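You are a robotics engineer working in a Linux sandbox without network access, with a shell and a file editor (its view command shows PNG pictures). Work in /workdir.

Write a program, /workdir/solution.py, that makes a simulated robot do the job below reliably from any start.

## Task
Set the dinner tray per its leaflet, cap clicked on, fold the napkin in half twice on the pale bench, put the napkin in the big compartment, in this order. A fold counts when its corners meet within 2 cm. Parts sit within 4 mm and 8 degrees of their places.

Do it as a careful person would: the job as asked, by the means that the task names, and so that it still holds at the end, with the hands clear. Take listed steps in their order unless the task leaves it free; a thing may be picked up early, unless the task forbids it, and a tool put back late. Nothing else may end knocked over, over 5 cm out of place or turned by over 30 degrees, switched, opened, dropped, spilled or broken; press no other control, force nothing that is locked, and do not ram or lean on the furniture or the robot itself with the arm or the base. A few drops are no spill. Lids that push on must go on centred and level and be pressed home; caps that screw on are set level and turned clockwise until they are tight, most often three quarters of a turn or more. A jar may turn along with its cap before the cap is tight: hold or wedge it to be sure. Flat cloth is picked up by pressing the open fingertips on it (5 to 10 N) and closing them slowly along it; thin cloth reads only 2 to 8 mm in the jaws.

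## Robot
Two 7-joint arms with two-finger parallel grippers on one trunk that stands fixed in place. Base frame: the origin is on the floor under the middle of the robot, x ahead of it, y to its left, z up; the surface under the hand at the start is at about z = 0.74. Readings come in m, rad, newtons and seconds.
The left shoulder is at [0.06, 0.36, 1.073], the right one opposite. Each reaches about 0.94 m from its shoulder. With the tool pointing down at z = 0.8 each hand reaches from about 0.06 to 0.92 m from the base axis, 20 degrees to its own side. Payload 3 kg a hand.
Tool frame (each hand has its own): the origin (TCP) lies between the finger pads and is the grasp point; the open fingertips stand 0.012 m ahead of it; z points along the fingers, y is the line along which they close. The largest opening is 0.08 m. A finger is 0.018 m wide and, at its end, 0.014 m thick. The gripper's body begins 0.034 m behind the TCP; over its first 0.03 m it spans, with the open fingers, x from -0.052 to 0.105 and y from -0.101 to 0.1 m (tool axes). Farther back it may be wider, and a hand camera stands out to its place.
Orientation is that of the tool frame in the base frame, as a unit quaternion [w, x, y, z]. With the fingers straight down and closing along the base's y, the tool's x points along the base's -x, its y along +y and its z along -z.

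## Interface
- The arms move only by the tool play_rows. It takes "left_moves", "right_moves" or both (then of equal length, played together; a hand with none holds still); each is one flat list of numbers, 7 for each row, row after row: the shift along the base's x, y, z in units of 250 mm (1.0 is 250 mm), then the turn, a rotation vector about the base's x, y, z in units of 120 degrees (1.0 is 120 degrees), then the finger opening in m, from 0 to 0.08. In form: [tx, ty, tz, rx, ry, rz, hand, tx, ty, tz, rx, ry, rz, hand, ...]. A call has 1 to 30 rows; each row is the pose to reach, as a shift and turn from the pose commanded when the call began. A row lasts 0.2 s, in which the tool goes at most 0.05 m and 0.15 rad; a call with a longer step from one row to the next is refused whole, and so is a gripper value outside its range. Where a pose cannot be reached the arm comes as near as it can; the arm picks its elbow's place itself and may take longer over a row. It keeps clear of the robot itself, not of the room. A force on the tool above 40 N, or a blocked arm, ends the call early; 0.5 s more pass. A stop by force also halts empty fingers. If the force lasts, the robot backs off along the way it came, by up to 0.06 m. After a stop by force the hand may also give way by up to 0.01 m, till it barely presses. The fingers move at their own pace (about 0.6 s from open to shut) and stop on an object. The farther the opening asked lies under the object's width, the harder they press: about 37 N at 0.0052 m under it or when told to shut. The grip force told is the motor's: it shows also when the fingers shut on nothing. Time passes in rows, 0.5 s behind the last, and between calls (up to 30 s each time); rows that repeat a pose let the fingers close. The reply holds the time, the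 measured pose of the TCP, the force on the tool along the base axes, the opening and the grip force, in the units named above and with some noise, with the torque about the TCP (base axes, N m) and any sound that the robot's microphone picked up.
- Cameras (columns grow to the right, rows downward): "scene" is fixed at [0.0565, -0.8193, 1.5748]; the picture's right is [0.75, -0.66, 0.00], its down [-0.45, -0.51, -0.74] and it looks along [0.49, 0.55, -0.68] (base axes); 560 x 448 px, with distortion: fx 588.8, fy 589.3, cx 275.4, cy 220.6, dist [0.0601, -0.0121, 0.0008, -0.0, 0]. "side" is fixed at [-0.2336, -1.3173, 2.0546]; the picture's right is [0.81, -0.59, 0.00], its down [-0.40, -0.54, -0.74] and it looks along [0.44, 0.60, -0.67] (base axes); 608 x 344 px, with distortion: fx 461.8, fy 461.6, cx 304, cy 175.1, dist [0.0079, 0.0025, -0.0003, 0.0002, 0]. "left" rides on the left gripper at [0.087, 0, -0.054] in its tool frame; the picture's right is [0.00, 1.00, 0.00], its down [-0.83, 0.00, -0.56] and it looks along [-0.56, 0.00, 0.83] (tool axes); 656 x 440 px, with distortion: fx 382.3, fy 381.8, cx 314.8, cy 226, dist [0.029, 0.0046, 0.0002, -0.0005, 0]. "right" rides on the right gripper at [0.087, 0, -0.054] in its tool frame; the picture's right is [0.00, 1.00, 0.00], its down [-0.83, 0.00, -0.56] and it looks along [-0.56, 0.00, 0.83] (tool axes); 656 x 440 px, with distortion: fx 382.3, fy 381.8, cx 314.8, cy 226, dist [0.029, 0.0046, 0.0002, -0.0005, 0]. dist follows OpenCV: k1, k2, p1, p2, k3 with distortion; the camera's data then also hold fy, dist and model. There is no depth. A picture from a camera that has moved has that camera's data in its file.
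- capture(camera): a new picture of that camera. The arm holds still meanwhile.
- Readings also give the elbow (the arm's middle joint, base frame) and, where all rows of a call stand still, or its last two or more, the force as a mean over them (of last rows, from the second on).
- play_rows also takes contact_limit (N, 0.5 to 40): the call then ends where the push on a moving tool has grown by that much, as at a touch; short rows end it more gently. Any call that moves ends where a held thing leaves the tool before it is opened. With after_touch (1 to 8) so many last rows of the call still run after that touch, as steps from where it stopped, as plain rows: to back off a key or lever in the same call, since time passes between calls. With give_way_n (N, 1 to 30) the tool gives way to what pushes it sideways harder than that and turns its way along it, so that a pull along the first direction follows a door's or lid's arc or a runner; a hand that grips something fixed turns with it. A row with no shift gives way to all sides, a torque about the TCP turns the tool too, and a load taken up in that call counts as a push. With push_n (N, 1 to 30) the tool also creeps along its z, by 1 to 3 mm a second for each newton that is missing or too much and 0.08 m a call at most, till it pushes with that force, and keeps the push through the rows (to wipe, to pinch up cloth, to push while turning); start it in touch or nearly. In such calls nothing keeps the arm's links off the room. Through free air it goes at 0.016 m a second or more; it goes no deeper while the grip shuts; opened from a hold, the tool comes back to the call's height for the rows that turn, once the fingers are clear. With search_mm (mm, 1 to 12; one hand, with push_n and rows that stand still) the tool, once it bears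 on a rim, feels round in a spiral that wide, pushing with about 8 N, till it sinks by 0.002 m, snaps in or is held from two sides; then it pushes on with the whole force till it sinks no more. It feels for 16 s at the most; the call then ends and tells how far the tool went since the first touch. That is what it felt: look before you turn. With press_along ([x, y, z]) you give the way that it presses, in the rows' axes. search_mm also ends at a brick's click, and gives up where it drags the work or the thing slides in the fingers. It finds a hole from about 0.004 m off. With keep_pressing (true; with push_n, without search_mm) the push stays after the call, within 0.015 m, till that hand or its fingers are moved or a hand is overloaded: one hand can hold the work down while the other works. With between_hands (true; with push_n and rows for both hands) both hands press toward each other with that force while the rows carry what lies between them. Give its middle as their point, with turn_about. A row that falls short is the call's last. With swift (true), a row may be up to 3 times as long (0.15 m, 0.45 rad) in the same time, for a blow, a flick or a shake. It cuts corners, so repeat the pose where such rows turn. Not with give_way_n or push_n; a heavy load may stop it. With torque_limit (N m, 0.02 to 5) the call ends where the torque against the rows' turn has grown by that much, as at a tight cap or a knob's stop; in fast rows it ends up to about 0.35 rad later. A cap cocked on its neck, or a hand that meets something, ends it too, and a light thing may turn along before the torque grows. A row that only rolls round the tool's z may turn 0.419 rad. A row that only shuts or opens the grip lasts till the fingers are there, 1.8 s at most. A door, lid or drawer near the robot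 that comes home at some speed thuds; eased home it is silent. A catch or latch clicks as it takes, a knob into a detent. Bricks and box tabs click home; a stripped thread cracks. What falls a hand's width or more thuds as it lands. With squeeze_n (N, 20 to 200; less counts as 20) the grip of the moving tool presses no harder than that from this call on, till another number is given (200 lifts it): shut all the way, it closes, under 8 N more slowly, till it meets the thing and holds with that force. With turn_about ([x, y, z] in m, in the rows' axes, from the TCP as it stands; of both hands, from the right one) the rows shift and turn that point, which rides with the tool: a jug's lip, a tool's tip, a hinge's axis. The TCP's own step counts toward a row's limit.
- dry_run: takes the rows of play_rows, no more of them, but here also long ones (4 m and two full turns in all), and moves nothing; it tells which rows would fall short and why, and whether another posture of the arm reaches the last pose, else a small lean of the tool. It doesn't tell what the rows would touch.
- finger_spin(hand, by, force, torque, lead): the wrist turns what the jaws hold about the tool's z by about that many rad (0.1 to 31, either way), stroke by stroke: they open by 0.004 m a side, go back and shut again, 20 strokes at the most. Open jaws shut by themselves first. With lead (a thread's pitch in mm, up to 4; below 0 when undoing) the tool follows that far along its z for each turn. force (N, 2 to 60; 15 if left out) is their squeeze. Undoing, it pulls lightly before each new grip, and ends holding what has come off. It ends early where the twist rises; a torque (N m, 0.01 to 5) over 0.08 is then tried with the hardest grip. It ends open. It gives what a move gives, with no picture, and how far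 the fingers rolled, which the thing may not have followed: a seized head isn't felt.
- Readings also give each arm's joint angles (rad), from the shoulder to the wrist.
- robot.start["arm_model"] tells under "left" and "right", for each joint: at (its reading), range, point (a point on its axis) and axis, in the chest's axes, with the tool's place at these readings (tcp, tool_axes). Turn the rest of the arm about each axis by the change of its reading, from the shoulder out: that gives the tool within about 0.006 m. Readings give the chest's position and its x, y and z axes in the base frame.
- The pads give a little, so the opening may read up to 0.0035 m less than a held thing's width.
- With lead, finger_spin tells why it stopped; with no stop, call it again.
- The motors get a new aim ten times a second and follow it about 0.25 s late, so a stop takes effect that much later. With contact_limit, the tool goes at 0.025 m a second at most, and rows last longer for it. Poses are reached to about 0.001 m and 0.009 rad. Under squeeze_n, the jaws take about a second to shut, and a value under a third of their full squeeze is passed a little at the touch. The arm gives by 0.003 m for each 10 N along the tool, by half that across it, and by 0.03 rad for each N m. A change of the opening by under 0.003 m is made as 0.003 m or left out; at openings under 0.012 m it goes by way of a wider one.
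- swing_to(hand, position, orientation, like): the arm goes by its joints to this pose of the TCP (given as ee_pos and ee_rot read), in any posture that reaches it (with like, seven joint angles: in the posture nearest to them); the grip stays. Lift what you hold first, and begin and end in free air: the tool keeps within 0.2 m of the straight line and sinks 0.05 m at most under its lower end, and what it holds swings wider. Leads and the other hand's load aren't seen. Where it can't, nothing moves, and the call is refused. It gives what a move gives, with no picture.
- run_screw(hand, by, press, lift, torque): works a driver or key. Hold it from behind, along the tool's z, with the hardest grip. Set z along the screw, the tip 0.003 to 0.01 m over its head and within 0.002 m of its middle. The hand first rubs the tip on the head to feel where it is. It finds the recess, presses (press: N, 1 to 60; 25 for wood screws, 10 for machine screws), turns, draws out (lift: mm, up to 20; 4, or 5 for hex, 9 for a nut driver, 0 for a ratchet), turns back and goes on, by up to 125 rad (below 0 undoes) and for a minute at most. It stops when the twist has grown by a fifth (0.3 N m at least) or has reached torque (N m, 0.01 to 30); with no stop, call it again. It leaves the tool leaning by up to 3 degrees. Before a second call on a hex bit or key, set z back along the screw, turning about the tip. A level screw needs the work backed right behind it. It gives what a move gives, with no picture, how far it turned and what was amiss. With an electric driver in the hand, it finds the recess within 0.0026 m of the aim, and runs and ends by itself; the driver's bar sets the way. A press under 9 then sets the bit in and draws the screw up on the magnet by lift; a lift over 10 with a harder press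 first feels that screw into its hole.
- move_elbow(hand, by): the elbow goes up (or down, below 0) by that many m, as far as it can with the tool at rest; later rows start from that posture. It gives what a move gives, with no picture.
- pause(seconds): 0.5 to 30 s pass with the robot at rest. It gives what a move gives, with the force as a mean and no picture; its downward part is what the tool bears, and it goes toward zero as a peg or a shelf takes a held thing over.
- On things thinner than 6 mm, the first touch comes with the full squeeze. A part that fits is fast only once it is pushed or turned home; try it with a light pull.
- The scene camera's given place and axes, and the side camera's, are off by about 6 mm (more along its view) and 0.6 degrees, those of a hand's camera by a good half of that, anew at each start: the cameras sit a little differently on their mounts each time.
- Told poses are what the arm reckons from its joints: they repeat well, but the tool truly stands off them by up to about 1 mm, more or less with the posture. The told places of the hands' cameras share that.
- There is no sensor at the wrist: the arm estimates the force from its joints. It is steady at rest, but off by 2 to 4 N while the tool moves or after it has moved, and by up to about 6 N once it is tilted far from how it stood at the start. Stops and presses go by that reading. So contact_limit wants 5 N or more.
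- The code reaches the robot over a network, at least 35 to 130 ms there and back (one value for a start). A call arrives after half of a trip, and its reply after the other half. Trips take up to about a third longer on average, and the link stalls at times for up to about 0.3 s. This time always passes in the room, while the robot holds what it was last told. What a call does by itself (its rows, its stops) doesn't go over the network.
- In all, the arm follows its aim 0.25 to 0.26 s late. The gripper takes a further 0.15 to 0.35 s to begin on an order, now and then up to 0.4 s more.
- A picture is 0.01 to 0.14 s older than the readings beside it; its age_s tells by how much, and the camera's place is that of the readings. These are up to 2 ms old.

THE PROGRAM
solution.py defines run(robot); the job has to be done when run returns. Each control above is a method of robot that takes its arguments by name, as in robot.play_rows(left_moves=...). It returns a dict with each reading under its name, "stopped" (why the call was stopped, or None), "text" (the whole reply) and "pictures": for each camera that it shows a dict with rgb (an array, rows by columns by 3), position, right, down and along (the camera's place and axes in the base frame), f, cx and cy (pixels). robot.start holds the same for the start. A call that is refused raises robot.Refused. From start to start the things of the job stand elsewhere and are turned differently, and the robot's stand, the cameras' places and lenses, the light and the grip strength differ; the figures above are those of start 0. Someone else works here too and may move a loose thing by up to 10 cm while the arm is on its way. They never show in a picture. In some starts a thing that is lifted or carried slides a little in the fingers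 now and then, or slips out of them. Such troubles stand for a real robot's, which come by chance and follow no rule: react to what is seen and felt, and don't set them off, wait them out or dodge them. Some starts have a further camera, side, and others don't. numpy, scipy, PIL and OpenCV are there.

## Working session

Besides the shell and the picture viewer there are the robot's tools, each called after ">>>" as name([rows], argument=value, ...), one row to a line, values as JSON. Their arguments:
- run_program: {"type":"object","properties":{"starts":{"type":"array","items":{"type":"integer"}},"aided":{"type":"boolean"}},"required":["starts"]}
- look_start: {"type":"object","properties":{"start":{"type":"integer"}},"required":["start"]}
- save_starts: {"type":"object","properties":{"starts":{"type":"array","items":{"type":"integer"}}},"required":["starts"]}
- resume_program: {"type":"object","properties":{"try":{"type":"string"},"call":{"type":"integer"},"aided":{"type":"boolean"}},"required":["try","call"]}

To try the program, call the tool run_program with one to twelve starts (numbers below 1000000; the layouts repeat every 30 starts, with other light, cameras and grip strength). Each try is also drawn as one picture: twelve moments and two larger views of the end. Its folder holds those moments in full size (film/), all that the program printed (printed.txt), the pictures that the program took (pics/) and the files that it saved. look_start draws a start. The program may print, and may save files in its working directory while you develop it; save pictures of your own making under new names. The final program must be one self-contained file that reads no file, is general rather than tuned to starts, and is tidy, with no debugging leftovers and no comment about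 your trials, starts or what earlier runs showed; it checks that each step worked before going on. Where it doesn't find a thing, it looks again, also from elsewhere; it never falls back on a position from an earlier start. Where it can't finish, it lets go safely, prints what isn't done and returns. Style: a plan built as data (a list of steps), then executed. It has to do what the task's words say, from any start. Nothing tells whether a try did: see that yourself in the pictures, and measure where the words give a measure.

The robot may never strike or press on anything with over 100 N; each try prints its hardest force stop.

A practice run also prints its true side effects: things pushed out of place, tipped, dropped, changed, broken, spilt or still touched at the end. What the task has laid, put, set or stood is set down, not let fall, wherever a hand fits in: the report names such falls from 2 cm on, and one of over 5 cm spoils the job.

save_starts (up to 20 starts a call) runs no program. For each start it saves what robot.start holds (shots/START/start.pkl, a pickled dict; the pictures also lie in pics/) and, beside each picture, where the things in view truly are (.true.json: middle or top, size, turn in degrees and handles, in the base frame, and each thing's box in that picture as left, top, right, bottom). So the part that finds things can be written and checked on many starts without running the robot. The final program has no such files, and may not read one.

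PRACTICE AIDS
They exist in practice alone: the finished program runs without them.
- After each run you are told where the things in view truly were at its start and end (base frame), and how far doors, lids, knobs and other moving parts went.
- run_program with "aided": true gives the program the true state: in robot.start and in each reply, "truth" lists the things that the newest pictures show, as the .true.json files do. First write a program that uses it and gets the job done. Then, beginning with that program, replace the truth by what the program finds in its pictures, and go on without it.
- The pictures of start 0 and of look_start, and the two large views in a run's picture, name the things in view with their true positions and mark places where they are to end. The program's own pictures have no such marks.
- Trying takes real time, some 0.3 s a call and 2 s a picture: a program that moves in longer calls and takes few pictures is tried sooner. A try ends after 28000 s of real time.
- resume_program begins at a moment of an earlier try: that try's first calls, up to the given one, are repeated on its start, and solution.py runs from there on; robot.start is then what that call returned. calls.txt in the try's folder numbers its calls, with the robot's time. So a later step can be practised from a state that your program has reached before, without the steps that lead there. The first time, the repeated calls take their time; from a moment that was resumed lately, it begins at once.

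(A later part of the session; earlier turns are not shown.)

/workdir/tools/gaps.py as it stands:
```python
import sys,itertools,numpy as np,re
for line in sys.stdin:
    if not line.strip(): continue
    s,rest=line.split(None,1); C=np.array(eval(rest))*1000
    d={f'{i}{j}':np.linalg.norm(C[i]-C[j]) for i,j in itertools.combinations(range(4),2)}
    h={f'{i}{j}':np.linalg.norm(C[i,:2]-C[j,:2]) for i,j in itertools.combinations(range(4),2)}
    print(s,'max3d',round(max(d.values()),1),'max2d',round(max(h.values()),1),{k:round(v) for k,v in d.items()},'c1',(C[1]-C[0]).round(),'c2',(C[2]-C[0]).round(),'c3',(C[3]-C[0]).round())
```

>>> run_program(starts=[336,337,338,339,340,341,342,343,344,345,346,347], aided=false)

```text
start 336: the program ran to its end; ended at 978 s after 301 calls; force stops 0; side effects: none; picture: runs/123_start336/film.png
truly, at the start (base frame, m): tea cup middle [0.442, 0.18, 0.78], turned -86.0 degrees; dipping dish middle [0.449, 0.098, 0.757], turned -86.0 degrees; vinegar flask middle [0.455, 0.022, 0.779], turned -86.0 degrees; tea cup lid middle [0.523, 0.146, 0.758], turned -86.0 degrees; walnut chopstick middle [0.36, 0.093, 0.759], turned -86.0 degrees; walnut chopstick middle [0.394, 0.096, 0.759], turned -86.0 degrees; flask cap middle [0.53, 0.057, 0.754], turned -86.0 degrees; napkin middle [0.672, 0.265, 0.757], its own corners [[0.613, 0.327, 0.741], [0.594, 0.187, 0.741], [0.751, 0.199, 0.741], [0.734, 0.344, 0.741]], 25% lying open; pale bench top [0.696, -0.25, 0.74], turned -90.0 degrees; big compartment top [0.576, -0.525, 0.745], turned -90.0 degrees; grey prep tray middle [0.451, 0.1, 0.748], turned -86.0 degrees; dinner tray leaflet middle [0.823, -0.16, 0.873], turned -88.0 degrees; dinner tray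 middle [0.521, -0.525, 0.748], turned -90.0 degrees; bamboo peg middle [0.553, 0.525, 0.791], turned -90.0 degrees; bamboo peg middle [0.509, 0.525, 0.791], turned -90.0 degrees; bamboo peg middle [0.597, 0.525, 0.791], turned -90.0 degrees
truly, at the end (base frame, m): tea cup middle [0.431, -0.45, 0.781], turned -85.0 degrees; dipping dish middle [0.432, -0.526, 0.758], turned -45.0 degrees; vinegar flask middle [0.432, -0.601, 0.78], turned -84.0 degrees; tea cup lid middle [0.432, -0.45, 0.825], turned -81.0 degrees; walnut chopstick middle [0.37, -0.526, 0.757], turned -90.0 degrees; walnut chopstick middle [0.38, -0.525, 0.757], turned -90.0 degrees; flask cap middle [0.432, -0.601, 0.816], turned -21.0 degrees; napkin middle [0.579, -0.525, 0.75], its own corners [[0.499, -0.449, 0.747], [0.505, -0.45, 0.746], [0.504, -0.454, 0.753], [0.498, -0.45, 0.754]], 28% lying open; pale bench top [0.696, -0.25, 0.74], turned -90.0 degrees; big compartment top [0.58, -0.525, 0.745], turned -90.0 degrees; dinner tray middle [0.525, -0.525, 0.748], turned -90.0 degrees; bamboo peg middle [0.465, 0.525, 0.791], turned -90.0 degrees; bamboo peg middle [0.509, 0.525, 0.791], turned -90.0 degrees; bamboo peg middle [0.465, 0.57, 0.791], turned -90.0 degrees; bamboo peg middle [0.553, 0.525, 0.791], turned -90.0 degrees; bamboo peg middle [0.509, 0.57, 0.791], turned -90.0 degrees
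stand the vinegar flask in its well: the vinegar flask does not show from close by
The job is done.

start 337: the program ran to its end; ended at 711 s after 277 calls; force stops 0; side effects: none; picture: runs/123_start337/film.png
truly, at the start (base frame, m): tea cup middle [0.453, 0.169, 0.78], turned -91.0 degrees; dipping dish middle [0.451, 0.087, 0.757], turned -91.0 degrees; vinegar flask middle [0.449, 0.011, 0.779], turned -91.0 degrees; tea cup lid middle [0.53, 0.127, 0.758], turned -91.0 degrees; walnut chopstick middle [0.362, 0.091, 0.759], turned -91.0 degrees; walnut chopstick middle [0.396, 0.09, 0.759], turned -91.0 degrees; flask cap middle [0.528, 0.037, 0.754], turned -91.0 degrees; napkin middle [0.672, 0.265, 0.757], its own corners [[0.613, 0.327, 0.741], [0.594, 0.187, 0.741], [0.751, 0.199, 0.741], [0.734, 0.344, 0.741]], 25% lying open; pale bench top [0.696, -0.25, 0.74], turned -90.0 degrees; big compartment top [0.576, -0.525, 0.745], turned -90.0 degrees; grey prep tray middle [0.454, 0.089, 0.748], turned -91.0 degrees; dinner tray leaflet middle [0.846, -0.253, 0.873], turned -84.0 degrees; bamboo peg middle [0.553, 0.525, 0.791], turned -90.0 degrees; bamboo peg middle [0.509, 0.525, 0.791], turned -90.0 degrees; bamboo peg middle [0.597, 0.525, 0.791], turned -90.0 degrees; bamboo peg middle [0.465, 0.525, 0.791], turned -90.0 degrees
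truly, at the end (base frame, m): tea cup middle [0.428, -0.45, 0.781], turned -91.0 degrees; dipping dish middle [0.429, -0.524, 0.758], turned -48.0 degrees; vinegar flask middle [0.428, -0.601, 0.78], turned -91.0 degrees; tea cup lid middle [0.427, -0.45, 0.825], turned -96.0 degrees; walnut chopstick middle [0.366, -0.524, 0.757], turned -90.0 degrees; walnut chopstick middle [0.379, -0.525, 0.757], turned -90.0 degrees; flask cap middle [0.428, -0.601, 0.816], turned -27.0 degrees; napkin middle [0.571, -0.529, 0.751], its own corners [[0.485, -0.461, 0.75], [0.494, -0.461, 0.746], [0.489, -0.464, 0.755], [0.483, -0.461, 0.758]], 26% lying open; pale bench top [0.696, -0.25, 0.74], turned -90.0 degrees; big compartment top [0.576, -0.525, 0.745], turned -90.0 degrees; dinner tray middle [0.521, -0.525, 0.748], turned -90.0 degrees; bamboo peg middle [0.465, 0.525, 0.791], turned -90.0 degrees; bamboo peg middle [0.509, 0.525, 0.791], turned -90.0 degrees; bamboo peg middle [0.465, 0.57, 0.791], turned -90.0 degrees; bamboo peg middle [0.553, 0.525, 0.791], turned -90.0 degrees; bamboo peg middle [0.509, 0.57, 0.791], turned -90.0 degrees
lay the second chopstick in the slot: stopped in row 4 (right hand): the held thing left the tool; the commanded pose is now the measured one
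The job is done.

start 338: the program ran to its end; ended at 693 s after 272 calls; force stops 0; side effects: none; picture: runs/123_start338/film.png
truly, at the start (base frame, m): tea cup middle [0.448, 0.187, 0.78], turned -91.0 degrees; dipping dish middle [0.447, 0.105, 0.757], turned -91.0 degrees; vinegar flask middle [0.447, 0.029, 0.779], turned -91.0 degrees; tea cup lid middle [0.526, 0.146, 0.758], turned -91.0 degrees; walnut chopstick middle [0.358, 0.108, 0.759], turned -91.0 degrees; walnut chopstick middle [0.392, 0.108, 0.759], turned -91.0 degrees; flask cap middle [0.525, 0.056, 0.754], turned -91.0 degrees; napkin middle [0.672, 0.265, 0.757], its own corners [[0.613, 0.327, 0.741], [0.594, 0.187, 0.741], [0.751, 0.199, 0.741], [0.734, 0.344, 0.741]], 25% lying open; pale bench top [0.696, -0.25, 0.74], turned -90.0 degrees; big compartment top [0.576, -0.525, 0.745], turned -90.0 degrees; grey prep tray middle [0.45, 0.107, 0.748], turned -91.0 degrees; dinner tray leaflet middle [0.857, -0.216, 0.873], turned -100.0 degrees; bamboo peg middle [0.465, 0.525, 0.791], turned -90.0 degrees; bamboo peg middle [0.509, 0.525, 0.791], turned -90.0 degrees; bamboo peg middle [0.553, 0.525, 0.791], turned -90.0 degrees; dinner tray middle [0.521, -0.525, 0.748], turned -90.0 degrees
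truly, at the end (base frame, m): tea cup middle [0.428, -0.45, 0.781], turned -90.0 degrees; dipping dish middle [0.429, -0.524, 0.758], turned -13.0 degrees; vinegar flask middle [0.429, -0.601, 0.78], turned -89.0 degrees; tea cup lid middle [0.428, -0.45, 0.825], turned -96.0 degrees; walnut chopstick middle [0.365, -0.524, 0.757], turned -90.0 degrees; walnut chopstick middle [0.379, -0.527, 0.757], turned -90.0 degrees; flask cap middle [0.429, -0.601, 0.816], turned -25.0 degrees; napkin middle [0.581, -0.526, 0.751], its own corners [[0.502, -0.444, 0.747], [0.506, -0.452, 0.746], [0.504, -0.46, 0.756], [0.499, -0.458, 0.756]], 26% lying open; pale bench top [0.696, -0.25, 0.74], turned -90.0 degrees; big compartment top [0.576, -0.525, 0.745], turned -90.0 degrees; dinner tray middle [0.521, -0.525, 0.748], turned -90.0 degrees; bamboo peg middle [0.465, 0.525, 0.791], turned -90.0 degrees; bamboo peg middle [0.509, 0.525, 0.791], turned -90.0 degrees; bamboo peg middle [0.465, 0.57, 0.791], turned -90.0 degrees; bamboo peg middle [0.553, 0.525, 0.791], turned -90.0 degrees; bamboo peg middle [0.509, 0.57, 0.791], turned -90.0 degrees
stand the dipping dish in its well: stopped in row 4 (right hand): the held thing left the tool; the commanded pose is now the measured one
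The job is done.

start 339: the program ran to its end; ended at 692 s after 277 calls; force stops 0; side effects: none; picture: runs/123_start339/film.png
truly, at the start (base frame, m): tea cup middle [0.429, 0.186, 0.78], turned -89.0 degrees; dipping dish middle [0.43, 0.104, 0.757], turned -89.0 degrees; vinegar flask middle [0.431, 0.028, 0.779], turned -89.0 degrees; tea cup lid middle [0.507, 0.147, 0.758], turned -89.0 degrees; walnut chopstick middle [0.341, 0.105, 0.759], turned -89.0 degrees; walnut chopstick middle [0.375, 0.105, 0.759], turned -89.0 degrees; flask cap middle [0.508, 0.057, 0.754], turned -89.0 degrees; napkin middle [0.672, 0.265, 0.757], its own corners [[0.613, 0.327, 0.741], [0.594, 0.187, 0.741], [0.751, 0.199, 0.741], [0.734, 0.344, 0.741]], 25% lying open; pale bench top [0.696, -0.25, 0.74], turned -90.0 degrees; big compartment top [0.576, -0.525, 0.745], turned -90.0 degrees; bamboo peg middle [0.597, 0.525, 0.791], turned -90.0 degrees; bamboo peg middle [0.553, 0.525, 0.791], turned -90.0 degrees; bamboo peg middle [0.509, 0.525, 0.791], turned -90.0 degrees; bamboo peg middle [0.465, 0.525, 0.791], turned -90.0 degrees; bamboo peg middle [0.597, 0.57, 0.791], turned -90.0 degrees; bamboo peg middle [0.553, 0.57, 0.791], turned -90.0 degrees
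truly, at the end (base frame, m): tea cup middle [0.43, -0.45, 0.781], turned -89.0 degrees; dipping dish middle [0.43, -0.525, 0.758], turned -135.0 degrees; vinegar flask middle [0.43, -0.602, 0.78], turned -89.0 degrees; tea cup lid middle [0.43, -0.45, 0.825], turned -89.0 degrees; walnut chopstick middle [0.371, -0.527, 0.757], turned -90.0 degrees; walnut chopstick middle [0.379, -0.525, 0.757], turned -90.0 degrees; flask cap middle [0.43, -0.602, 0.816], turned -13.0 degrees; napkin middle [0.581, -0.522, 0.749], its own corners [[0.512, -0.436, 0.751], [0.518, -0.438, 0.746], [0.511, -0.449, 0.756], [0.505, -0.445, 0.758]], 27% lying open; pale bench top [0.696, -0.25, 0.74], turned -90.0 degrees; big compartment top [0.577, -0.525, 0.745], turned -90.0 degrees; dinner tray middle [0.522, -0.526, 0.748], turned -90.0 degrees; bamboo peg middle [0.465, 0.525, 0.791], turned -90.0 degrees; bamboo peg middle [0.509, 0.525, 0.791], turned -90.0 degrees; bamboo peg middle [0.465, 0.57, 0.791], turned -90.0 degrees; bamboo peg middle [0.553, 0.525, 0.791], turned -90.0 degrees; bamboo peg middle [0.509, 0.57, 0.791], turned -90.0 degrees
The job is done.

start 340: the program ran to its end; ended at 730 s after 291 calls; force stops 0; side effects: none; picture: runs/123_start340/film.png
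truly, at the start (base frame, m): tea cup middle [0.456, 0.187, 0.78], turned -95.0 degrees; dipping dish middle [0.448, 0.105, 0.757], turned -95.0 degrees; vinegar flask middle [0.441, 0.03, 0.779], turned -95.0 degrees; tea cup lid middle [0.53, 0.14, 0.758], turned -95.0 degrees; walnut chopstick middle [0.36, 0.116, 0.759], turned -95.0 degrees; walnut chopstick middle [0.394, 0.112, 0.759], turned -95.0 degrees; flask cap middle [0.521, 0.05, 0.754], turned -95.0 degrees; napkin middle [0.672, 0.265, 0.757], its own corners [[0.613, 0.327, 0.741], [0.594, 0.187, 0.741], [0.751, 0.199, 0.741], [0.734, 0.344, 0.741]], 25% lying open; pale bench top [0.696, -0.25, 0.74], turned -90.0 degrees; big compartment top [0.576, -0.525, 0.745], turned -90.0 degrees; grey prep tray middle [0.451, 0.107, 0.748], turned -95.0 degrees; bamboo peg middle [0.465, 0.525, 0.791], turned -90.0 degrees; bamboo peg middle [0.509, 0.525, 0.791], turned -90.0 degrees; bamboo peg middle [0.553, 0.525, 0.791], turned -90.0 degrees; bamboo peg middle [0.597, 0.525, 0.791], turned -90.0 degrees; bamboo peg middle [0.465, 0.57, 0.791], turned -90.0 degrees
truly, at the end (base frame, m): tea cup middle [0.43, -0.449, 0.781], turned -98.0 degrees; dipping dish middle [0.429, -0.525, 0.758], turned -132.0 degrees; vinegar flask middle [0.43, -0.601, 0.78], turned -96.0 degrees; tea cup lid middle [0.43, -0.449, 0.825], turned -96.0 degrees; walnut chopstick middle [0.369, -0.525, 0.757], turned -90.0 degrees; walnut chopstick middle [0.38, -0.525, 0.757], turned -90.0 degrees; flask cap middle [0.43, -0.601, 0.816], turned -158.0 degrees; napkin middle [0.578, -0.526, 0.749], its own corners [[0.501, -0.442, 0.747], [0.507, -0.446, 0.746], [0.509, -0.449, 0.754], [0.505, -0.444, 0.755]], 26%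 lying open; pale bench top [0.696, -0.25, 0.74], turned -90.0 degrees; big compartment top [0.576, -0.525, 0.745], turned -90.0 degrees; dinner tray middle [0.521, -0.525, 0.748], turned -90.0 degrees; bamboo peg middle [0.465, 0.525, 0.791], turned -90.0 degrees; dinner tray leaflet middle [0.864, -0.34, 0.873], turned -99.0 degrees; bamboo peg middle [0.509, 0.525, 0.791], turned -90.0 degrees; bamboo peg middle [0.465, 0.57, 0.791], turned -90.0 degrees; bamboo peg middle [0.553, 0.525, 0.791], turned -90.0 degrees
The job is done.

start 341: the program ran to its end; ended at 895 s after 330 calls; force stops 0; side effects: none; picture: runs/123_start341/film.png
truly, at the start (base frame, m): tea cup middle [0.459, 0.198, 0.78], turned -90.0 degrees; dipping dish middle [0.46, 0.116, 0.757], turned -90.0 degrees; vinegar flask middle [0.46, 0.04, 0.779], turned -90.0 degrees; tea cup lid middle [0.537, 0.159, 0.758], turned -90.0 degrees; walnut chopstick middle [0.371, 0.117, 0.759], turned -90.0 degrees; walnut chopstick middle [0.405, 0.117, 0.759], turned -90.0 degrees; flask cap middle [0.538, 0.069, 0.754], turned -90.0 degrees; napkin middle [0.672, 0.265, 0.757], its own corners [[0.613, 0.327, 0.741], [0.594, 0.187, 0.741], [0.751, 0.199, 0.741], [0.734, 0.344, 0.741]], 25% lying open; pale bench top [0.696, -0.25, 0.74], turned -90.0 degrees; big compartment top [0.576, -0.525, 0.745], turned -90.0 degrees; grey prep tray middle [0.463, 0.118, 0.748], turned -90.0 degrees; bamboo peg middle [0.553, 0.525, 0.791], turned -90.0 degrees; bamboo peg middle [0.597, 0.525, 0.791], turned -90.0 degrees; bamboo peg middle [0.509, 0.525, 0.791], turned -90.0 degrees; bamboo peg middle [0.465, 0.525, 0.791], turned -90.0 degrees; dinner tray leaflet middle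 [0.86, -0.252, 0.873], turned -79.0 degrees
truly, at the end (base frame, m): tea cup middle [0.427, -0.452, 0.781], turned -89.0 degrees; dipping dish middle [0.428, -0.527, 0.758], turned -132.0 degrees; vinegar flask middle [0.43, -0.601, 0.78], turned -79.0 degrees; tea cup lid middle [0.427, -0.452, 0.825], turned -89.0 degrees; walnut chopstick middle [0.366, -0.526, 0.757], turned -90.0 degrees; walnut chopstick middle [0.377, -0.527, 0.757], turned -90.0 degrees; flask cap middle [0.43, -0.601, 0.816], turned -15.0 degrees; napkin middle [0.577, -0.525, 0.75], its own corners [[0.497, -0.446, 0.751], [0.505, -0.447, 0.748], [0.507, -0.454, 0.756], [0.503, -0.447, 0.756]], 26% lying open; pale bench top [0.696, -0.25, 0.74], turned -90.0 degrees; big compartment top [0.576, -0.526, 0.745], turned -90.0 degrees; dinner tray middle [0.521, -0.526, 0.748], turned -90.0 degrees; bamboo peg middle [0.465, 0.525, 0.791], turned -90.0 degrees; bamboo peg middle [0.509, 0.525, 0.791], turned -90.0 degrees; bamboo peg middle [0.465, 0.57, 0.791], turned -90.0 degrees; bamboo peg middle [0.553, 0.525, 0.791], turned -90.0 degrees; bamboo peg middle [0.509, 0.57, 0.791], turned -90.0 degrees
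The job is done.

start 342: the program ran to its end; ended at 744 s after 289 calls; force stops 0; side effects: none; picture: runs/123_start342/film.png
truly, at the start (base frame, m): tea cup middle [0.441, 0.177, 0.78], turned -93.0 degrees; dipping dish middle [0.438, 0.095, 0.757], turned -93.0 degrees; vinegar flask middle [0.434, 0.019, 0.779], turned -93.0 degrees; tea cup lid middle [0.517, 0.133, 0.758], turned -93.0 degrees; walnut chopstick middle [0.349, 0.101, 0.759], turned -93.0 degrees; walnut chopstick middle [0.383, 0.099, 0.759], turned -93.0 degrees; flask cap middle [0.513, 0.043, 0.754], turned -93.0 degrees; napkin middle [0.672, 0.264, 0.757], its own corners [[0.613, 0.327, 0.741], [0.594, 0.187, 0.741], [0.751, 0.198, 0.741], [0.734, 0.344, 0.741]], 25% lying open; pale bench top [0.696, -0.25, 0.74], turned -90.0 degrees; big compartment top [0.576, -0.525, 0.745], turned -90.0 degrees; dinner tray leaflet middle [0.748, -0.129, 0.873], turned -89.0 degrees; grey prep tray middle [0.441, 0.097, 0.748], turned -93.0 degrees; dinner tray middle [0.521, -0.525, 0.748], turned -90.0 degrees; bamboo peg middle [0.509, 0.525, 0.791], turned -90.0 degrees; bamboo peg middle [0.465, 0.525, 0.791], turned -90.0 degrees; bamboo peg middle [0.553, 0.525, 0.791], turned -90.0 degrees
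truly, at the end (base frame, m): tea cup middle [0.43, -0.45, 0.781], turned -93.0 degrees; dipping dish middle [0.43, -0.525, 0.758], turned -46.0 degrees; vinegar flask middle [0.431, -0.6, 0.78], turned -93.0 degrees; tea cup lid middle [0.43, -0.45, 0.825], turned -93.0 degrees; walnut chopstick middle [0.37, -0.527, 0.757], turned -90.0 degrees; walnut chopstick middle [0.381, -0.524, 0.757], turned -89.0 degrees; flask cap middle [0.431, -0.6, 0.816], turned -164.0 degrees; napkin middle [0.573, -0.529, 0.749], its own corners [[0.492, -0.454, 0.746], [0.496, -0.463, 0.746], [0.503, -0.449, 0.75], [0.498, -0.447, 0.75]], 26% lying open; pale bench top [0.696, -0.25, 0.74], turned -90.0 degrees; big compartment top [0.577, -0.525, 0.745], turned -90.0 degrees; dinner tray middle [0.522, -0.525, 0.748], turned -90.0 degrees; bamboo peg middle [0.465, 0.525, 0.791], turned -90.0 degrees; bamboo peg middle [0.509, 0.525, 0.791], turned -90.0 degrees; bamboo peg middle [0.465, 0.57, 0.791], turned -90.0 degrees; bamboo peg middle [0.553, 0.525, 0.791], turned -90.0 degrees; bamboo peg middle [0.509, 0.57, 0.791], turned -90.0 degrees
The job is done.

start 343: the program ran to its end; ended at 630 s after 233 calls; force stops 0; side effects: none; picture: runs/123_start343/film.png
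truly, at the start (base frame, m): tea cup middle [0.452, 0.189, 0.78], turned -95.0 degrees; dipping dish middle [0.445, 0.107, 0.757], turned -95.0 degrees; vinegar flask middle [0.438, 0.031, 0.779], turned -95.0 degrees; tea cup lid middle [0.526, 0.142, 0.758], turned -95.0 degrees; walnut chopstick middle [0.356, 0.117, 0.759], turned -95.0 degrees; walnut chopstick middle [0.39, 0.114, 0.759], turned -95.0 degrees; flask cap middle [0.518, 0.053, 0.754], turned -95.0 degrees; napkin middle [0.672, 0.265, 0.757], its own corners [[0.613, 0.327, 0.741], [0.594, 0.187, 0.741], [0.751, 0.199, 0.741], [0.734, 0.344, 0.741]], 25% lying open; pale bench top [0.696, -0.25, 0.74], turned -90.0 degrees; big compartment top [0.576, -0.525, 0.745], turned -90.0 degrees; bamboo peg middle [0.553, 0.525, 0.791], turned -90.0 degrees; bamboo peg middle [0.509, 0.525, 0.791], turned -90.0 degrees; bamboo peg middle [0.597, 0.525, 0.791], turned -90.0 degrees; dinner tray leaflet middle [0.849, -0.197, 0.873], turned -102.0 degrees; bamboo peg middle [0.465, 0.525, 0.791], turned -90.0 degrees; grey prep tray middle [0.448, 0.109, 0.748], turned -95.0 degrees
truly, at the end (base frame, m): tea cup middle [0.429, -0.449, 0.781], turned -96.0 degrees; dipping dish middle [0.43, -0.525, 0.758], turned -131.0 degrees; vinegar flask middle [0.43, -0.601, 0.78], turned -96.0 degrees; tea cup lid middle [0.429, -0.449, 0.825], turned -95.0 degrees; walnut chopstick middle [0.356, 0.117, 0.759], turned -95.0 degrees; walnut chopstick middle [0.39, 0.114, 0.759], turned -95.0 degrees; flask cap middle [0.53, -0.304, 0.755], turned 94.0 degrees; napkin middle [0.672, 0.265, 0.757], its own corners [[0.613, 0.327, 0.741], [0.594, 0.187, 0.741], [0.751, 0.199, 0.741], [0.734, 0.344, 0.741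]], 25% lying open; pale bench top [0.696, -0.25, 0.74], turned -90.0 degrees; big compartment top [0.577, -0.525, 0.745], turned -90.0 degrees; dinner tray middle [0.522, -0.525, 0.748], turned -90.0 degrees; bamboo peg middle [0.465, 0.525, 0.791], turned -90.0 degrees; bamboo peg middle [0.509, 0.525, 0.791], turned -90.0 degrees; bamboo peg middle [0.465, 0.57, 0.791], turned -90.0 degrees; bamboo peg middle [0.553, 0.525, 0.791], turned -90.0 degrees; bamboo peg middle [0.509, 0.57, 0.791], turned -90.0 degrees
click the cap on the flask: the fingers missed the flask cap
click the cap on the flask: the fingers missed the flask cap
click the cap on the flask: the fingers missed the flask cap
click the cap on the flask: the fingers missed the flask cap
click the cap on the flask: the fingers missed the flask cap
Not done: click the cap on the flask; lay the first chopstick in the slot; lay the second chopstick in the slot; spread the napkin on the bench; smooth the napkin; fold the napkin in half; fold it in half again; press the fold flat; put the napkin in the big compartment

start 344: the program ran to its end; ended at 732 s after 286 calls; force stops 0; side effects: none; picture: runs/123_start344/film.png
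truly, at the start (base frame, m): tea cup middle [0.455, 0.173, 0.78], turned -91.0 degrees; dipping dish middle [0.453, 0.091, 0.757], turned -91.0 degrees; vinegar flask middle [0.451, 0.015, 0.779], turned -91.0 degrees; tea cup lid middle [0.532, 0.131, 0.758], turned -91.0 degrees; walnut chopstick middle [0.364, 0.095, 0.759], turned -91.0 degrees; walnut chopstick middle [0.398, 0.094, 0.759], turned -91.0 degrees; flask cap middle [0.53, 0.041, 0.754], turned -91.0 degrees; napkin middle [0.672, 0.265, 0.757], its own corners [[0.613, 0.327, 0.741], [0.594, 0.187, 0.741], [0.751, 0.199, 0.741], [0.734, 0.344, 0.741]], 25% lying open; pale bench top [0.696, -0.25, 0.74], turned -90.0 degrees; big compartment top [0.576, -0.525, 0.745], turned -90.0 degrees; grey prep tray middle [0.456, 0.093, 0.748], turned -91.0 degrees; bamboo peg middle [0.597, 0.525, 0.791], turned -90.0 degrees; bamboo peg middle [0.553, 0.525, 0.791], turned -90.0 degrees; bamboo peg middle [0.509, 0.525, 0.791], turned -90.0 degrees; dinner tray leaflet middle [0.82, -0.353, 0.873], turned -93.0 degrees; chopstick cup middle [0.686, 0.548, 0.79], turned -90.0 degrees
truly, at the end (base frame, m): tea cup middle [0.429, -0.451, 0.781], turned -93.0 degrees; dipping dish middle [0.429, -0.527, 0.758], turned -132.0 degrees; vinegar flask middle [0.429, -0.601, 0.78], turned -93.0 degrees; tea cup lid middle [0.429, -0.451, 0.825], turned -92.0 degrees; walnut chopstick middle [0.367, -0.525, 0.757], turned -90.0 degrees; walnut chopstick middle [0.379, -0.526, 0.757], turned -90.0 degrees; flask cap middle [0.429, -0.601, 0.816], turned -159.0 degrees; napkin middle [0.582, -0.52, 0.751], its own corners [[0.507, -0.437, 0.75], [0.513, -0.439, 0.746], [0.51, -0.449, 0.753], [0.51, -0.441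, 0.753]], 25% lying open; pale bench top [0.696, -0.25, 0.74], turned -90.0 degrees; big compartment top [0.576, -0.526, 0.745], turned -90.0 degrees; dinner tray middle [0.521, -0.526, 0.748], turned -90.0 degrees; dinner tray leaflet middle [0.82, -0.353, 0.873], turned -93.0 degrees; bamboo peg middle [0.465, 0.525, 0.791], turned -90.0 degrees; bamboo peg middle [0.509, 0.525, 0.791], turned -90.0 degrees; bamboo peg middle [0.465, 0.57, 0.791], turned -90.0 degrees; bamboo peg middle [0.553, 0.525, 0.791], turned -90.0 degrees
The job is done.

start 345: the program ran to its end; ended at 751 s after 292 calls; force stops 0; side effects: none; picture: runs/123_start345/film.png
truly, at the start (base frame, m): tea cup middle [0.445, 0.176, 0.78], turned -92.0 degrees; dipping dish middle [0.442, 0.094, 0.757], turned -92.0 degrees; vinegar flask middle [0.439, 0.019, 0.779], turned -92.0 degrees; tea cup lid middle [0.522, 0.133, 0.758], turned -92.0 degrees; walnut chopstick middle [0.353, 0.1, 0.759], turned -92.0 degrees; walnut chopstick middle [0.387, 0.099, 0.759], turned -92.0 degrees; flask cap middle [0.518, 0.043, 0.754], turned -92.0 degrees; napkin middle [0.672, 0.265, 0.757], its own corners [[0.613, 0.327, 0.741], [0.594, 0.187, 0.741], [0.751, 0.199, 0.741], [0.734, 0.344, 0.741]], 25% lying open; pale bench top [0.696, -0.25, 0.74], turned -90.0 degrees; big compartment top [0.576, -0.525, 0.745], turned -90.0 degrees; bamboo peg middle [0.553, 0.525, 0.791], turned -90.0 degrees; bamboo peg middle [0.597, 0.525, 0.791], turned -90.0 degrees; bamboo peg middle [0.509, 0.525, 0.791], turned -90.0 degrees; bamboo peg middle [0.465, 0.525, 0.791], turned -90.0 degrees; bamboo peg middle [0.553, 0.57, 0.791], turned -90.0 degrees; bamboo peg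 middle [0.597, 0.57, 0.791], turned -90.0 degrees
truly, at the end (base frame, m): tea cup middle [0.428, -0.451, 0.781], turned -92.0 degrees; dipping dish middle [0.429, -0.525, 0.758], turned -128.0 degrees; vinegar flask middle [0.43, -0.6, 0.78], turned -92.0 degrees; tea cup lid middle [0.428, -0.452, 0.825], turned -92.0 degrees; walnut chopstick middle [0.365, -0.524, 0.757], turned -90.0 degrees; walnut chopstick middle [0.379, -0.525, 0.757], turned -90.0 degrees; flask cap middle [0.43, -0.6, 0.816], turned -158.0 degrees; napkin middle [0.573, -0.533, 0.75], its own corners [[0.489, -0.463, 0.746], [0.495, -0.465, 0.746], [0.492, -0.467, 0.756], [0.49, -0.459, 0.754]], 26% lying open; pale bench top [0.696, -0.25, 0.74], turned -90.0 degrees; big compartment top [0.577, -0.525, 0.745], turned -90.0 degrees; dinner tray middle [0.522, -0.525, 0.748], turned -90.0 degrees; bamboo peg middle [0.465, 0.525, 0.791], turned -90.0 degrees; bamboo peg middle [0.509, 0.525, 0.791], turned -90.0 degrees; bamboo peg middle [0.553, 0.525, 0.791], turned -90.0 degrees; bamboo peg middle [0.597, 0.525, 0.791], turned -90.0 degrees; peg block middle [0.531, 0.548, 0.749], turned -90.0 degrees
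The job is done.

start 346: the program ran to its end; ended at 470 s after 190 calls; force stops 0; side effects: none; picture: runs/123_start346/film.png
truly, at the start (base frame, m): tea cup middle [0.453, 0.199, 0.78], turned -95.0 degrees; dipping dish middle [0.447, 0.118, 0.757], turned -95.0 degrees; vinegar flask middle [0.44, 0.042, 0.779], turned -95.0 degrees; tea cup lid middle [0.528, 0.153, 0.758], turned -95.0 degrees; walnut chopstick middle [0.358, 0.127, 0.759], turned -95.0 degrees; walnut chopstick middle [0.392, 0.124, 0.759], turned -95.0 degrees; flask cap middle [0.52, 0.064, 0.754], turned -95.0 degrees; napkin middle [0.672, 0.264, 0.757], its own corners [[0.613, 0.327, 0.741], [0.594, 0.187, 0.741], [0.751, 0.198, 0.741], [0.734, 0.344, 0.741]], 25% lying open; pale bench top [0.696, -0.25, 0.74], turned -90.0 degrees; big compartment top [0.576, -0.525, 0.745], turned -90.0 degrees; grey prep tray middle [0.45, 0.119, 0.748], turned -95.0 degrees; dinner tray leaflet middle [0.867, -0.318, 0.873], turned -89.0 degrees; dinner tray middle [0.521, -0.525, 0.748], turned -90.0 degrees; bamboo peg middle [0.465, 0.525, 0.791], turned -90.0 degrees; bamboo peg middle [0.509, 0.525, 0.791], turned -90.0 degrees; bamboo peg middle [0.553, 0.525, 0.791], turned -90.0 degrees
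truly, at the end (base frame, m): tea cup middle [0.43, -0.45, 0.781], turned -95.0 degrees; dipping dish middle [0.496, -0.331, 0.753], turned -144.0 degrees; vinegar flask middle [0.383, -0.072, 0.759], turned 117.0 degrees; tea cup lid middle [0.528, 0.153, 0.758], turned -95.0 degrees; walnut chopstick middle [0.358, 0.127, 0.759], turned -95.0 degrees; walnut chopstick middle [0.392, 0.124, 0.759], turned -95.0 degrees; flask cap middle [0.52, 0.064, 0.754], turned -95.0 degrees; napkin middle [0.672, 0.264, 0.757], its own corners [[0.613, 0.327, 0.741], [0.594, 0.187, 0.741], [0.751, 0.198, 0.741], [0.734, 0.344, 0.741]], 25% lying open; pale bench top [0.696, -0.25, 0.74], turned -90.0 degrees; big compartment top [0.577, -0.525, 0.745], turned -90.0 degrees; dinner tray middle [0.522, -0.525, 0.748], turned -90.0 degrees; bamboo peg middle [0.465, 0.525, 0.791], turned -90.0 degrees; bamboo peg middle [0.509, 0.525, 0.791], turned -90.0 degrees; bamboo peg middle [0.465, 0.57, 0.791], turned -90.0 degrees; bamboo peg middle [0.553, 0.525, 0.791], turned -90.0 degrees; bamboo peg middle [0.509, 0.57, 0.791], turned -90.0 degrees
stand the dipping dish in its well: the fingers met something beside the dipping dish
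stand the dipping dish in its well: the fingers met something beside the dipping dish
stand the dipping dish in its well: the dipping dish does not go into its seat
stand the dipping dish in its well: the dipping dish does not go into its seat
stand the dipping dish in its well: the dipping dish does not go into its seat
stand the dipping dish in its well: the dipping dish does not go into its seat
Not done: stand the dipping dish in its well; put the lid on the cup; stand the vinegar flask in its well; click the cap on the flask; lay the first chopstick in the slot; lay the second chopstick in the slot; spread the napkin on the bench; smooth the napkin; fold the napkin in half; fold it in half again; press the fold flat; put the napkin in the big compartment

start 347: the program ran to its end; ended at 656 s after 253 calls; force stops 0; side effects: none; picture: runs/123_start347/film.png
truly, at the start (base frame, m): tea cup middle [0.431, 0.167, 0.78], turned -90.0 degrees; dipping dish middle [0.432, 0.085, 0.757], turned -90.0 degrees; vinegar flask middle [0.432, 0.009, 0.779], turned -90.0 degrees; tea cup lid middle [0.509, 0.127, 0.758], turned -90.0 degrees; walnut chopstick middle [0.343, 0.086, 0.759], turned -90.0 degrees; walnut chopstick middle [0.377, 0.086, 0.759], turned -90.0 degrees; flask cap middle [0.51, 0.037, 0.754], turned -90.0 degrees; napkin middle [0.672, 0.265, 0.757], its own corners [[0.613, 0.327, 0.741], [0.594, 0.187, 0.741], [0.751, 0.199, 0.741], [0.734, 0.344, 0.741]], 25% lying open; pale bench top [0.696, -0.25, 0.74], turned -90.0 degrees; big compartment top [0.576, -0.525, 0.745], turned -90.0 degrees; dinner tray leaflet middle [0.77, -0.17, 0.873], turned -93.0 degrees; grey prep tray middle [0.435, 0.087, 0.748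], turned -90.0 degrees; bamboo peg middle [0.509, 0.525, 0.791], turned -90.0 degrees; bamboo peg middle [0.465, 0.525, 0.791], turned -90.0 degrees; bamboo peg middle [0.553, 0.525, 0.791], turned -90.0 degrees; bamboo peg middle [0.597, 0.525, 0.791], turned -90.0 degrees
truly, at the end (base frame, m): tea cup middle [0.429, -0.451, 0.781], turned -90.0 degrees; dipping dish middle [0.429, -0.525, 0.758], turned -50.0 degrees; vinegar flask middle [0.429, -0.601, 0.78], turned -90.0 degrees; tea cup lid middle [0.43, -0.45, 0.825], turned -90.0 degrees; walnut chopstick middle [0.368, -0.524, 0.757], turned -90.0 degrees; walnut chopstick middle [0.379, -0.525, 0.757], turned -90.0 degrees; flask cap middle [0.429, -0.601, 0.816], turned -14.0 degrees; napkin middle [0.579, -0.529, 0.749], its own corners [[0.5, -0.445, 0.747], [0.508, -0.449, 0.746], [0.508, -0.456, 0.756], [0.504, -0.449, 0.757]], 26% lying open; pale bench top [0.696, -0.25, 0.74], turned -90.0 degrees; big compartment top [0.576, -0.525, 0.745], turned -90.0 degrees; dinner tray middle [0.521, -0.525, 0.748], turned -90.0 degrees; dinner tray leaflet middle [0.77, -0.17, 0.873], turned -93.0 degrees
The job is done.
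```

```bash
cd /workdir; cp solution.py dev/clean_123.py; python3 tools/gaps.py <<'E' | cut -c1-28
336 [[0.499, -0.449, 0.747], [0.505, -0.45, 0.746], [0.504, -0.454, 0.753], [0.498, -0.45, 0.754]]
337 [[0.485, -0.461, 0.75], [0.494, -0.461, 0.746], [0.489, -0.464, 0.755], [0.483, -0.461, 0.758]]
338 [[0.502, -0.444, 0.747], [0.506, -0.452, 0.746], [0.504, -0.46, 0.756], [0.499, -0.458, 0.756]]
339 [[0.512, -0.436, 0.751], [0.518, -0.438, 0.746], [0.511, -0.449, 0.756], [0.505, -0.445, 0.758]]
340 [[0.501, -0.442, 0.747], [0.507, -0.446, 0.746], [0.509, -0.449, 0.754], [0.505, -0.444, 0.755]]
341 [[0.497, -0.446, 0.751], [0.505, -0.447, 0.748], [0.507, -0.454, 0.756], [0.503, -0.447, 0.756]]
342 [[0.492, -0.454, 0.746], [0.496, -0.463, 0.746], [0.503, -0.449, 0.75], [0.498, -0.447, 0.75]]
344 [[0.507, -0.437, 0.75], [0.513, -0.439, 0.746], [0.51, -0.449, 0.753], [0.51, -0.441, 0.753]]
345 [[0.489, -0.463, 0.746], [0.495, -0.465, 0.746], [0.492, -0.467, 0.756], [0.49, -0.459, 0.754]]
347 [[0.5, -0.445, 0.747], [0.508, -0.449, 0.746], [0.508, -0.456, 0.756], [0.504, -0.449, 0.757]]
E
A=$(ls runs/123_start343/pics/*right.png); echo $A | sed 's/runs[^ ]*pics.//g;s/_right.png//g'; python3 tools/montage.py view/m.png 6 0.34 $(echo "$A" | sed -n '26,49p');  B=$(ls runs/123_start346/pics/*right.png); echo $B | sed 's/runs[^ ]*pics.//g;s/_right.png//g'; python3 tools/montage.py view/m2.png 6 0.34 $(echo "$B" | sed -n '12,41p'); grep -n -E "^(CUP|DISH|LID|FLASK|CAP|STICK|Part) " -A1 src/*.py | cut -c1-220; grep -n "def let_go" -A25 src/f_job.py; grep -n "def holds" -A4 src/b_arms.py; grep -n "def find_lying" -A28 src/e_parts.py
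```

```text
336 max3d 10.6 max2d 7.2 {'0
337 max3d 16.3 max2d 11.0 {'
338 max3d 18.5 max2d 16.1 {'
339 max3d 19.0 max2d 14.8 {'
340 max3d 12.7 max2d 10.6 {'
341 max3d 13.7 max2d 12.8 {'
342 max3d 16.6 max2d 16.1 {'
344 max3d 12.7 max2d 12.4 {'
345 max3d 11.2 max2d 8.2 {'0
347 max3d 16.3 max2d 13.6 {'
000 004 006 009 011 013 016 018 023 026 028 031 034 051 054 056 059 072 075 079 084 096 099 101 104 118 120 123 125 141 143 145 147 150 159 162 164 166 168 171 173 175 178 191 195 197 200 202 214 216 218 220 222 232 234 236 238 240 250 252 254 256 259 268 270
000 004 006 009 011 013 016 018 021 023 026 029 032 046 049 051 054 063 065 068 070 073 081 083 086 088 091 119 122 124 126 129 153 155 158 160 163 188 190 192 194 197 220 222
src/e_parts.py:28:Part = namedtuple("Part", "name colour cones marks paint radius height grip width opening rounded", defaults=(False,))
src/e_parts.py:29:CUP = Part("tea cup", green, (((0.025, 0.002), (0.028, 0.072)),), ((0.026, 0.072),),
src/e_parts.py-30-           ((0.027, 0.071),), 0.028, 0.072, 0.055, 0.0546, 0.080)
src/e_parts.py:31:DISH = Part("dipping dish", blue, (((0.024, 0.001), (0.029, 0.027)),), ((0.0265, 0.027),),
src/e_parts.py-32-            ((0.0278, 0.027),), 0.029, 0.027, 0.0265, 0.0557, 0.078)
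src/e_parts.py:33:LID = Part("tea cup lid", green, (((0.0288, 0.009), (0.0288, 0.0105)),), ((0.007, 0.029),),
src/e_parts.py-34-           ((0.019, 0.012),), 0.029, 0.029, 0.030, 0.0147, 0.040)
src/e_parts.py:35:FLASK = Part("vinegar flask", cream, (((0.019, 0.001), (0.019, 0.050)), ((0.011, 0.060), (0.011, 0.070))),
src/e_parts.py-36-             ((0.0077, 0.070), (0.011, 0.070)), ((0.014, 0.006), (0.015, 0.025), (0.015, 0.045), (0.009, 0.066)),
--
src/e_parts.py:38:CAP = Part("flask cap", scarlet, (((0.0145, 0.001), (0.0144, 0.017)),), (),
src/e_parts.py-39-           ((0.009, 0.010),), 0.015, 0.020, 0.015, 0.0288, 0.052)
src/e_parts.py:40:STICK = Part("chopstick", walnut, (((0.0042, 0.0), (0.0032, 0.21)),), (),
src/e_parts.py-41-             tuple((0.0, height) for height in np.linspace(0.004, 0.204, 20)), 0.0035, 0.21, 0.0135, 0.0058, 0.022)
75:def let_go(job):
76-    """Sets down whatever the hands hold, and takes them up."""
77-    arms = job.arms
78-    job.lost_at = arms.pos("right")[:2]
79-    if holding := [hand for hand in HANDS if arms.holds(hand)]:
80-        arms.follow({hand: [(at(arms.pos(hand), BENCH + TIP + 0.004),)] for hand in holding}, speed=0.025, contact_limit=6)
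81-        arms.follow({hand: [(None, None, min(WIDE, arms.opening(hand) + 0.012))] for hand in holding})
82-    for hand in HANDS:
83-        if arms.pos(hand)[2] < SAFE_HEIGHT - 0.01:
84-            outward = unit(arms.pos(hand)[:2] - SHOULDER[hand])
85-            arms.rise(hand, 0.04)
86-            arms.move(hand, (at(arms.pos(hand)[:2] + 0.01 * outward, SAFE_HEIGHT),))
87-    for hand in HANDS + HANDS[:1]:      # one arm may be in the other's way
88-        with contextlib.suppress(Failed):
89-            park(arms, hand)
90-
91-
92-# ---------------------------------------------------------------- the first look round
93-
94-AHEAD_OF_RIGHT = ((0.56, -0.50), (0.60, -0.25), (0.60, -0.68), (0.52, 0.0))
95-PARKED = {"left": (np.array([0.45, 0.45, 1.08]), down(0), WIDE), "right": (np.array([0.50, -0.54, 1.07]), down(0), WIDE)}
96-
97-
98-def look_down_on(job, xy, height=0.30, pitch=15.0, turn=0.0):
99-    """A picture of a spot by the right hand's camera, from as near as that hand gets."""
100-    away = np.asarray(xy[:2]) - SHOULDER["right"]
40:    def holds(self, hand):
41-        return self.opening(hand) > self.grip[hand] + 0.001 and self.state[hand + "_grasp_force"] > 1
42-
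43-    def call(self, name, **arguments):
44-        reply = getattr(self.robot, name)(**arguments)
148:def find_lying(view, part, middles):
149-    """The same for a cup or flask on its side, by the shape of its colour over a grid of middles."""
150-    lit = ramp(view.blue, -0.2, -0.15) * ramp(view.light, -0.45, -0.25) if part is FLASK else 1
151-    seen = view.from_above(part.colour(view) * lit, middles, middles[..., 2])
152-    offsets = grid_round((0, 0), 0.054, middles[1, 0, 0] - middles[0, 0, 0])
153-    radii, heights = np.reshape(part.cones, (-1, 2)).T
154-    fits = []
155-    for yaw in range(0, 360, 5):
156-        along, across = np.moveaxis(seen_from(offsets, (0, 0, yaw)), -1, 0)
157-        out = np.maximum(abs(across) - np.interp(along + part.height / 2, heights, radii), abs(along) - part.height / 2)
158-        core, rim, halo = out < -0.004, np.abs(out + 0.002) <= 0.002, np.abs(out - 0.003) < 0.003
159-        score = cv2.filter2D(seen, -1, 0.6 * core / core.sum() + 0.4 * rim / rim.sum() - 0.6 * halo / halo.sum())
160-        fits.append((np.r_[middles.reshape(-1, 3)[score.argmax()], 90, yaw], score.max()))
161-    return [fit for fit in sorted(fits, key=lambda fit: -fit[1])[:1] if fit[1] > 0.63]
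162-
163-
```

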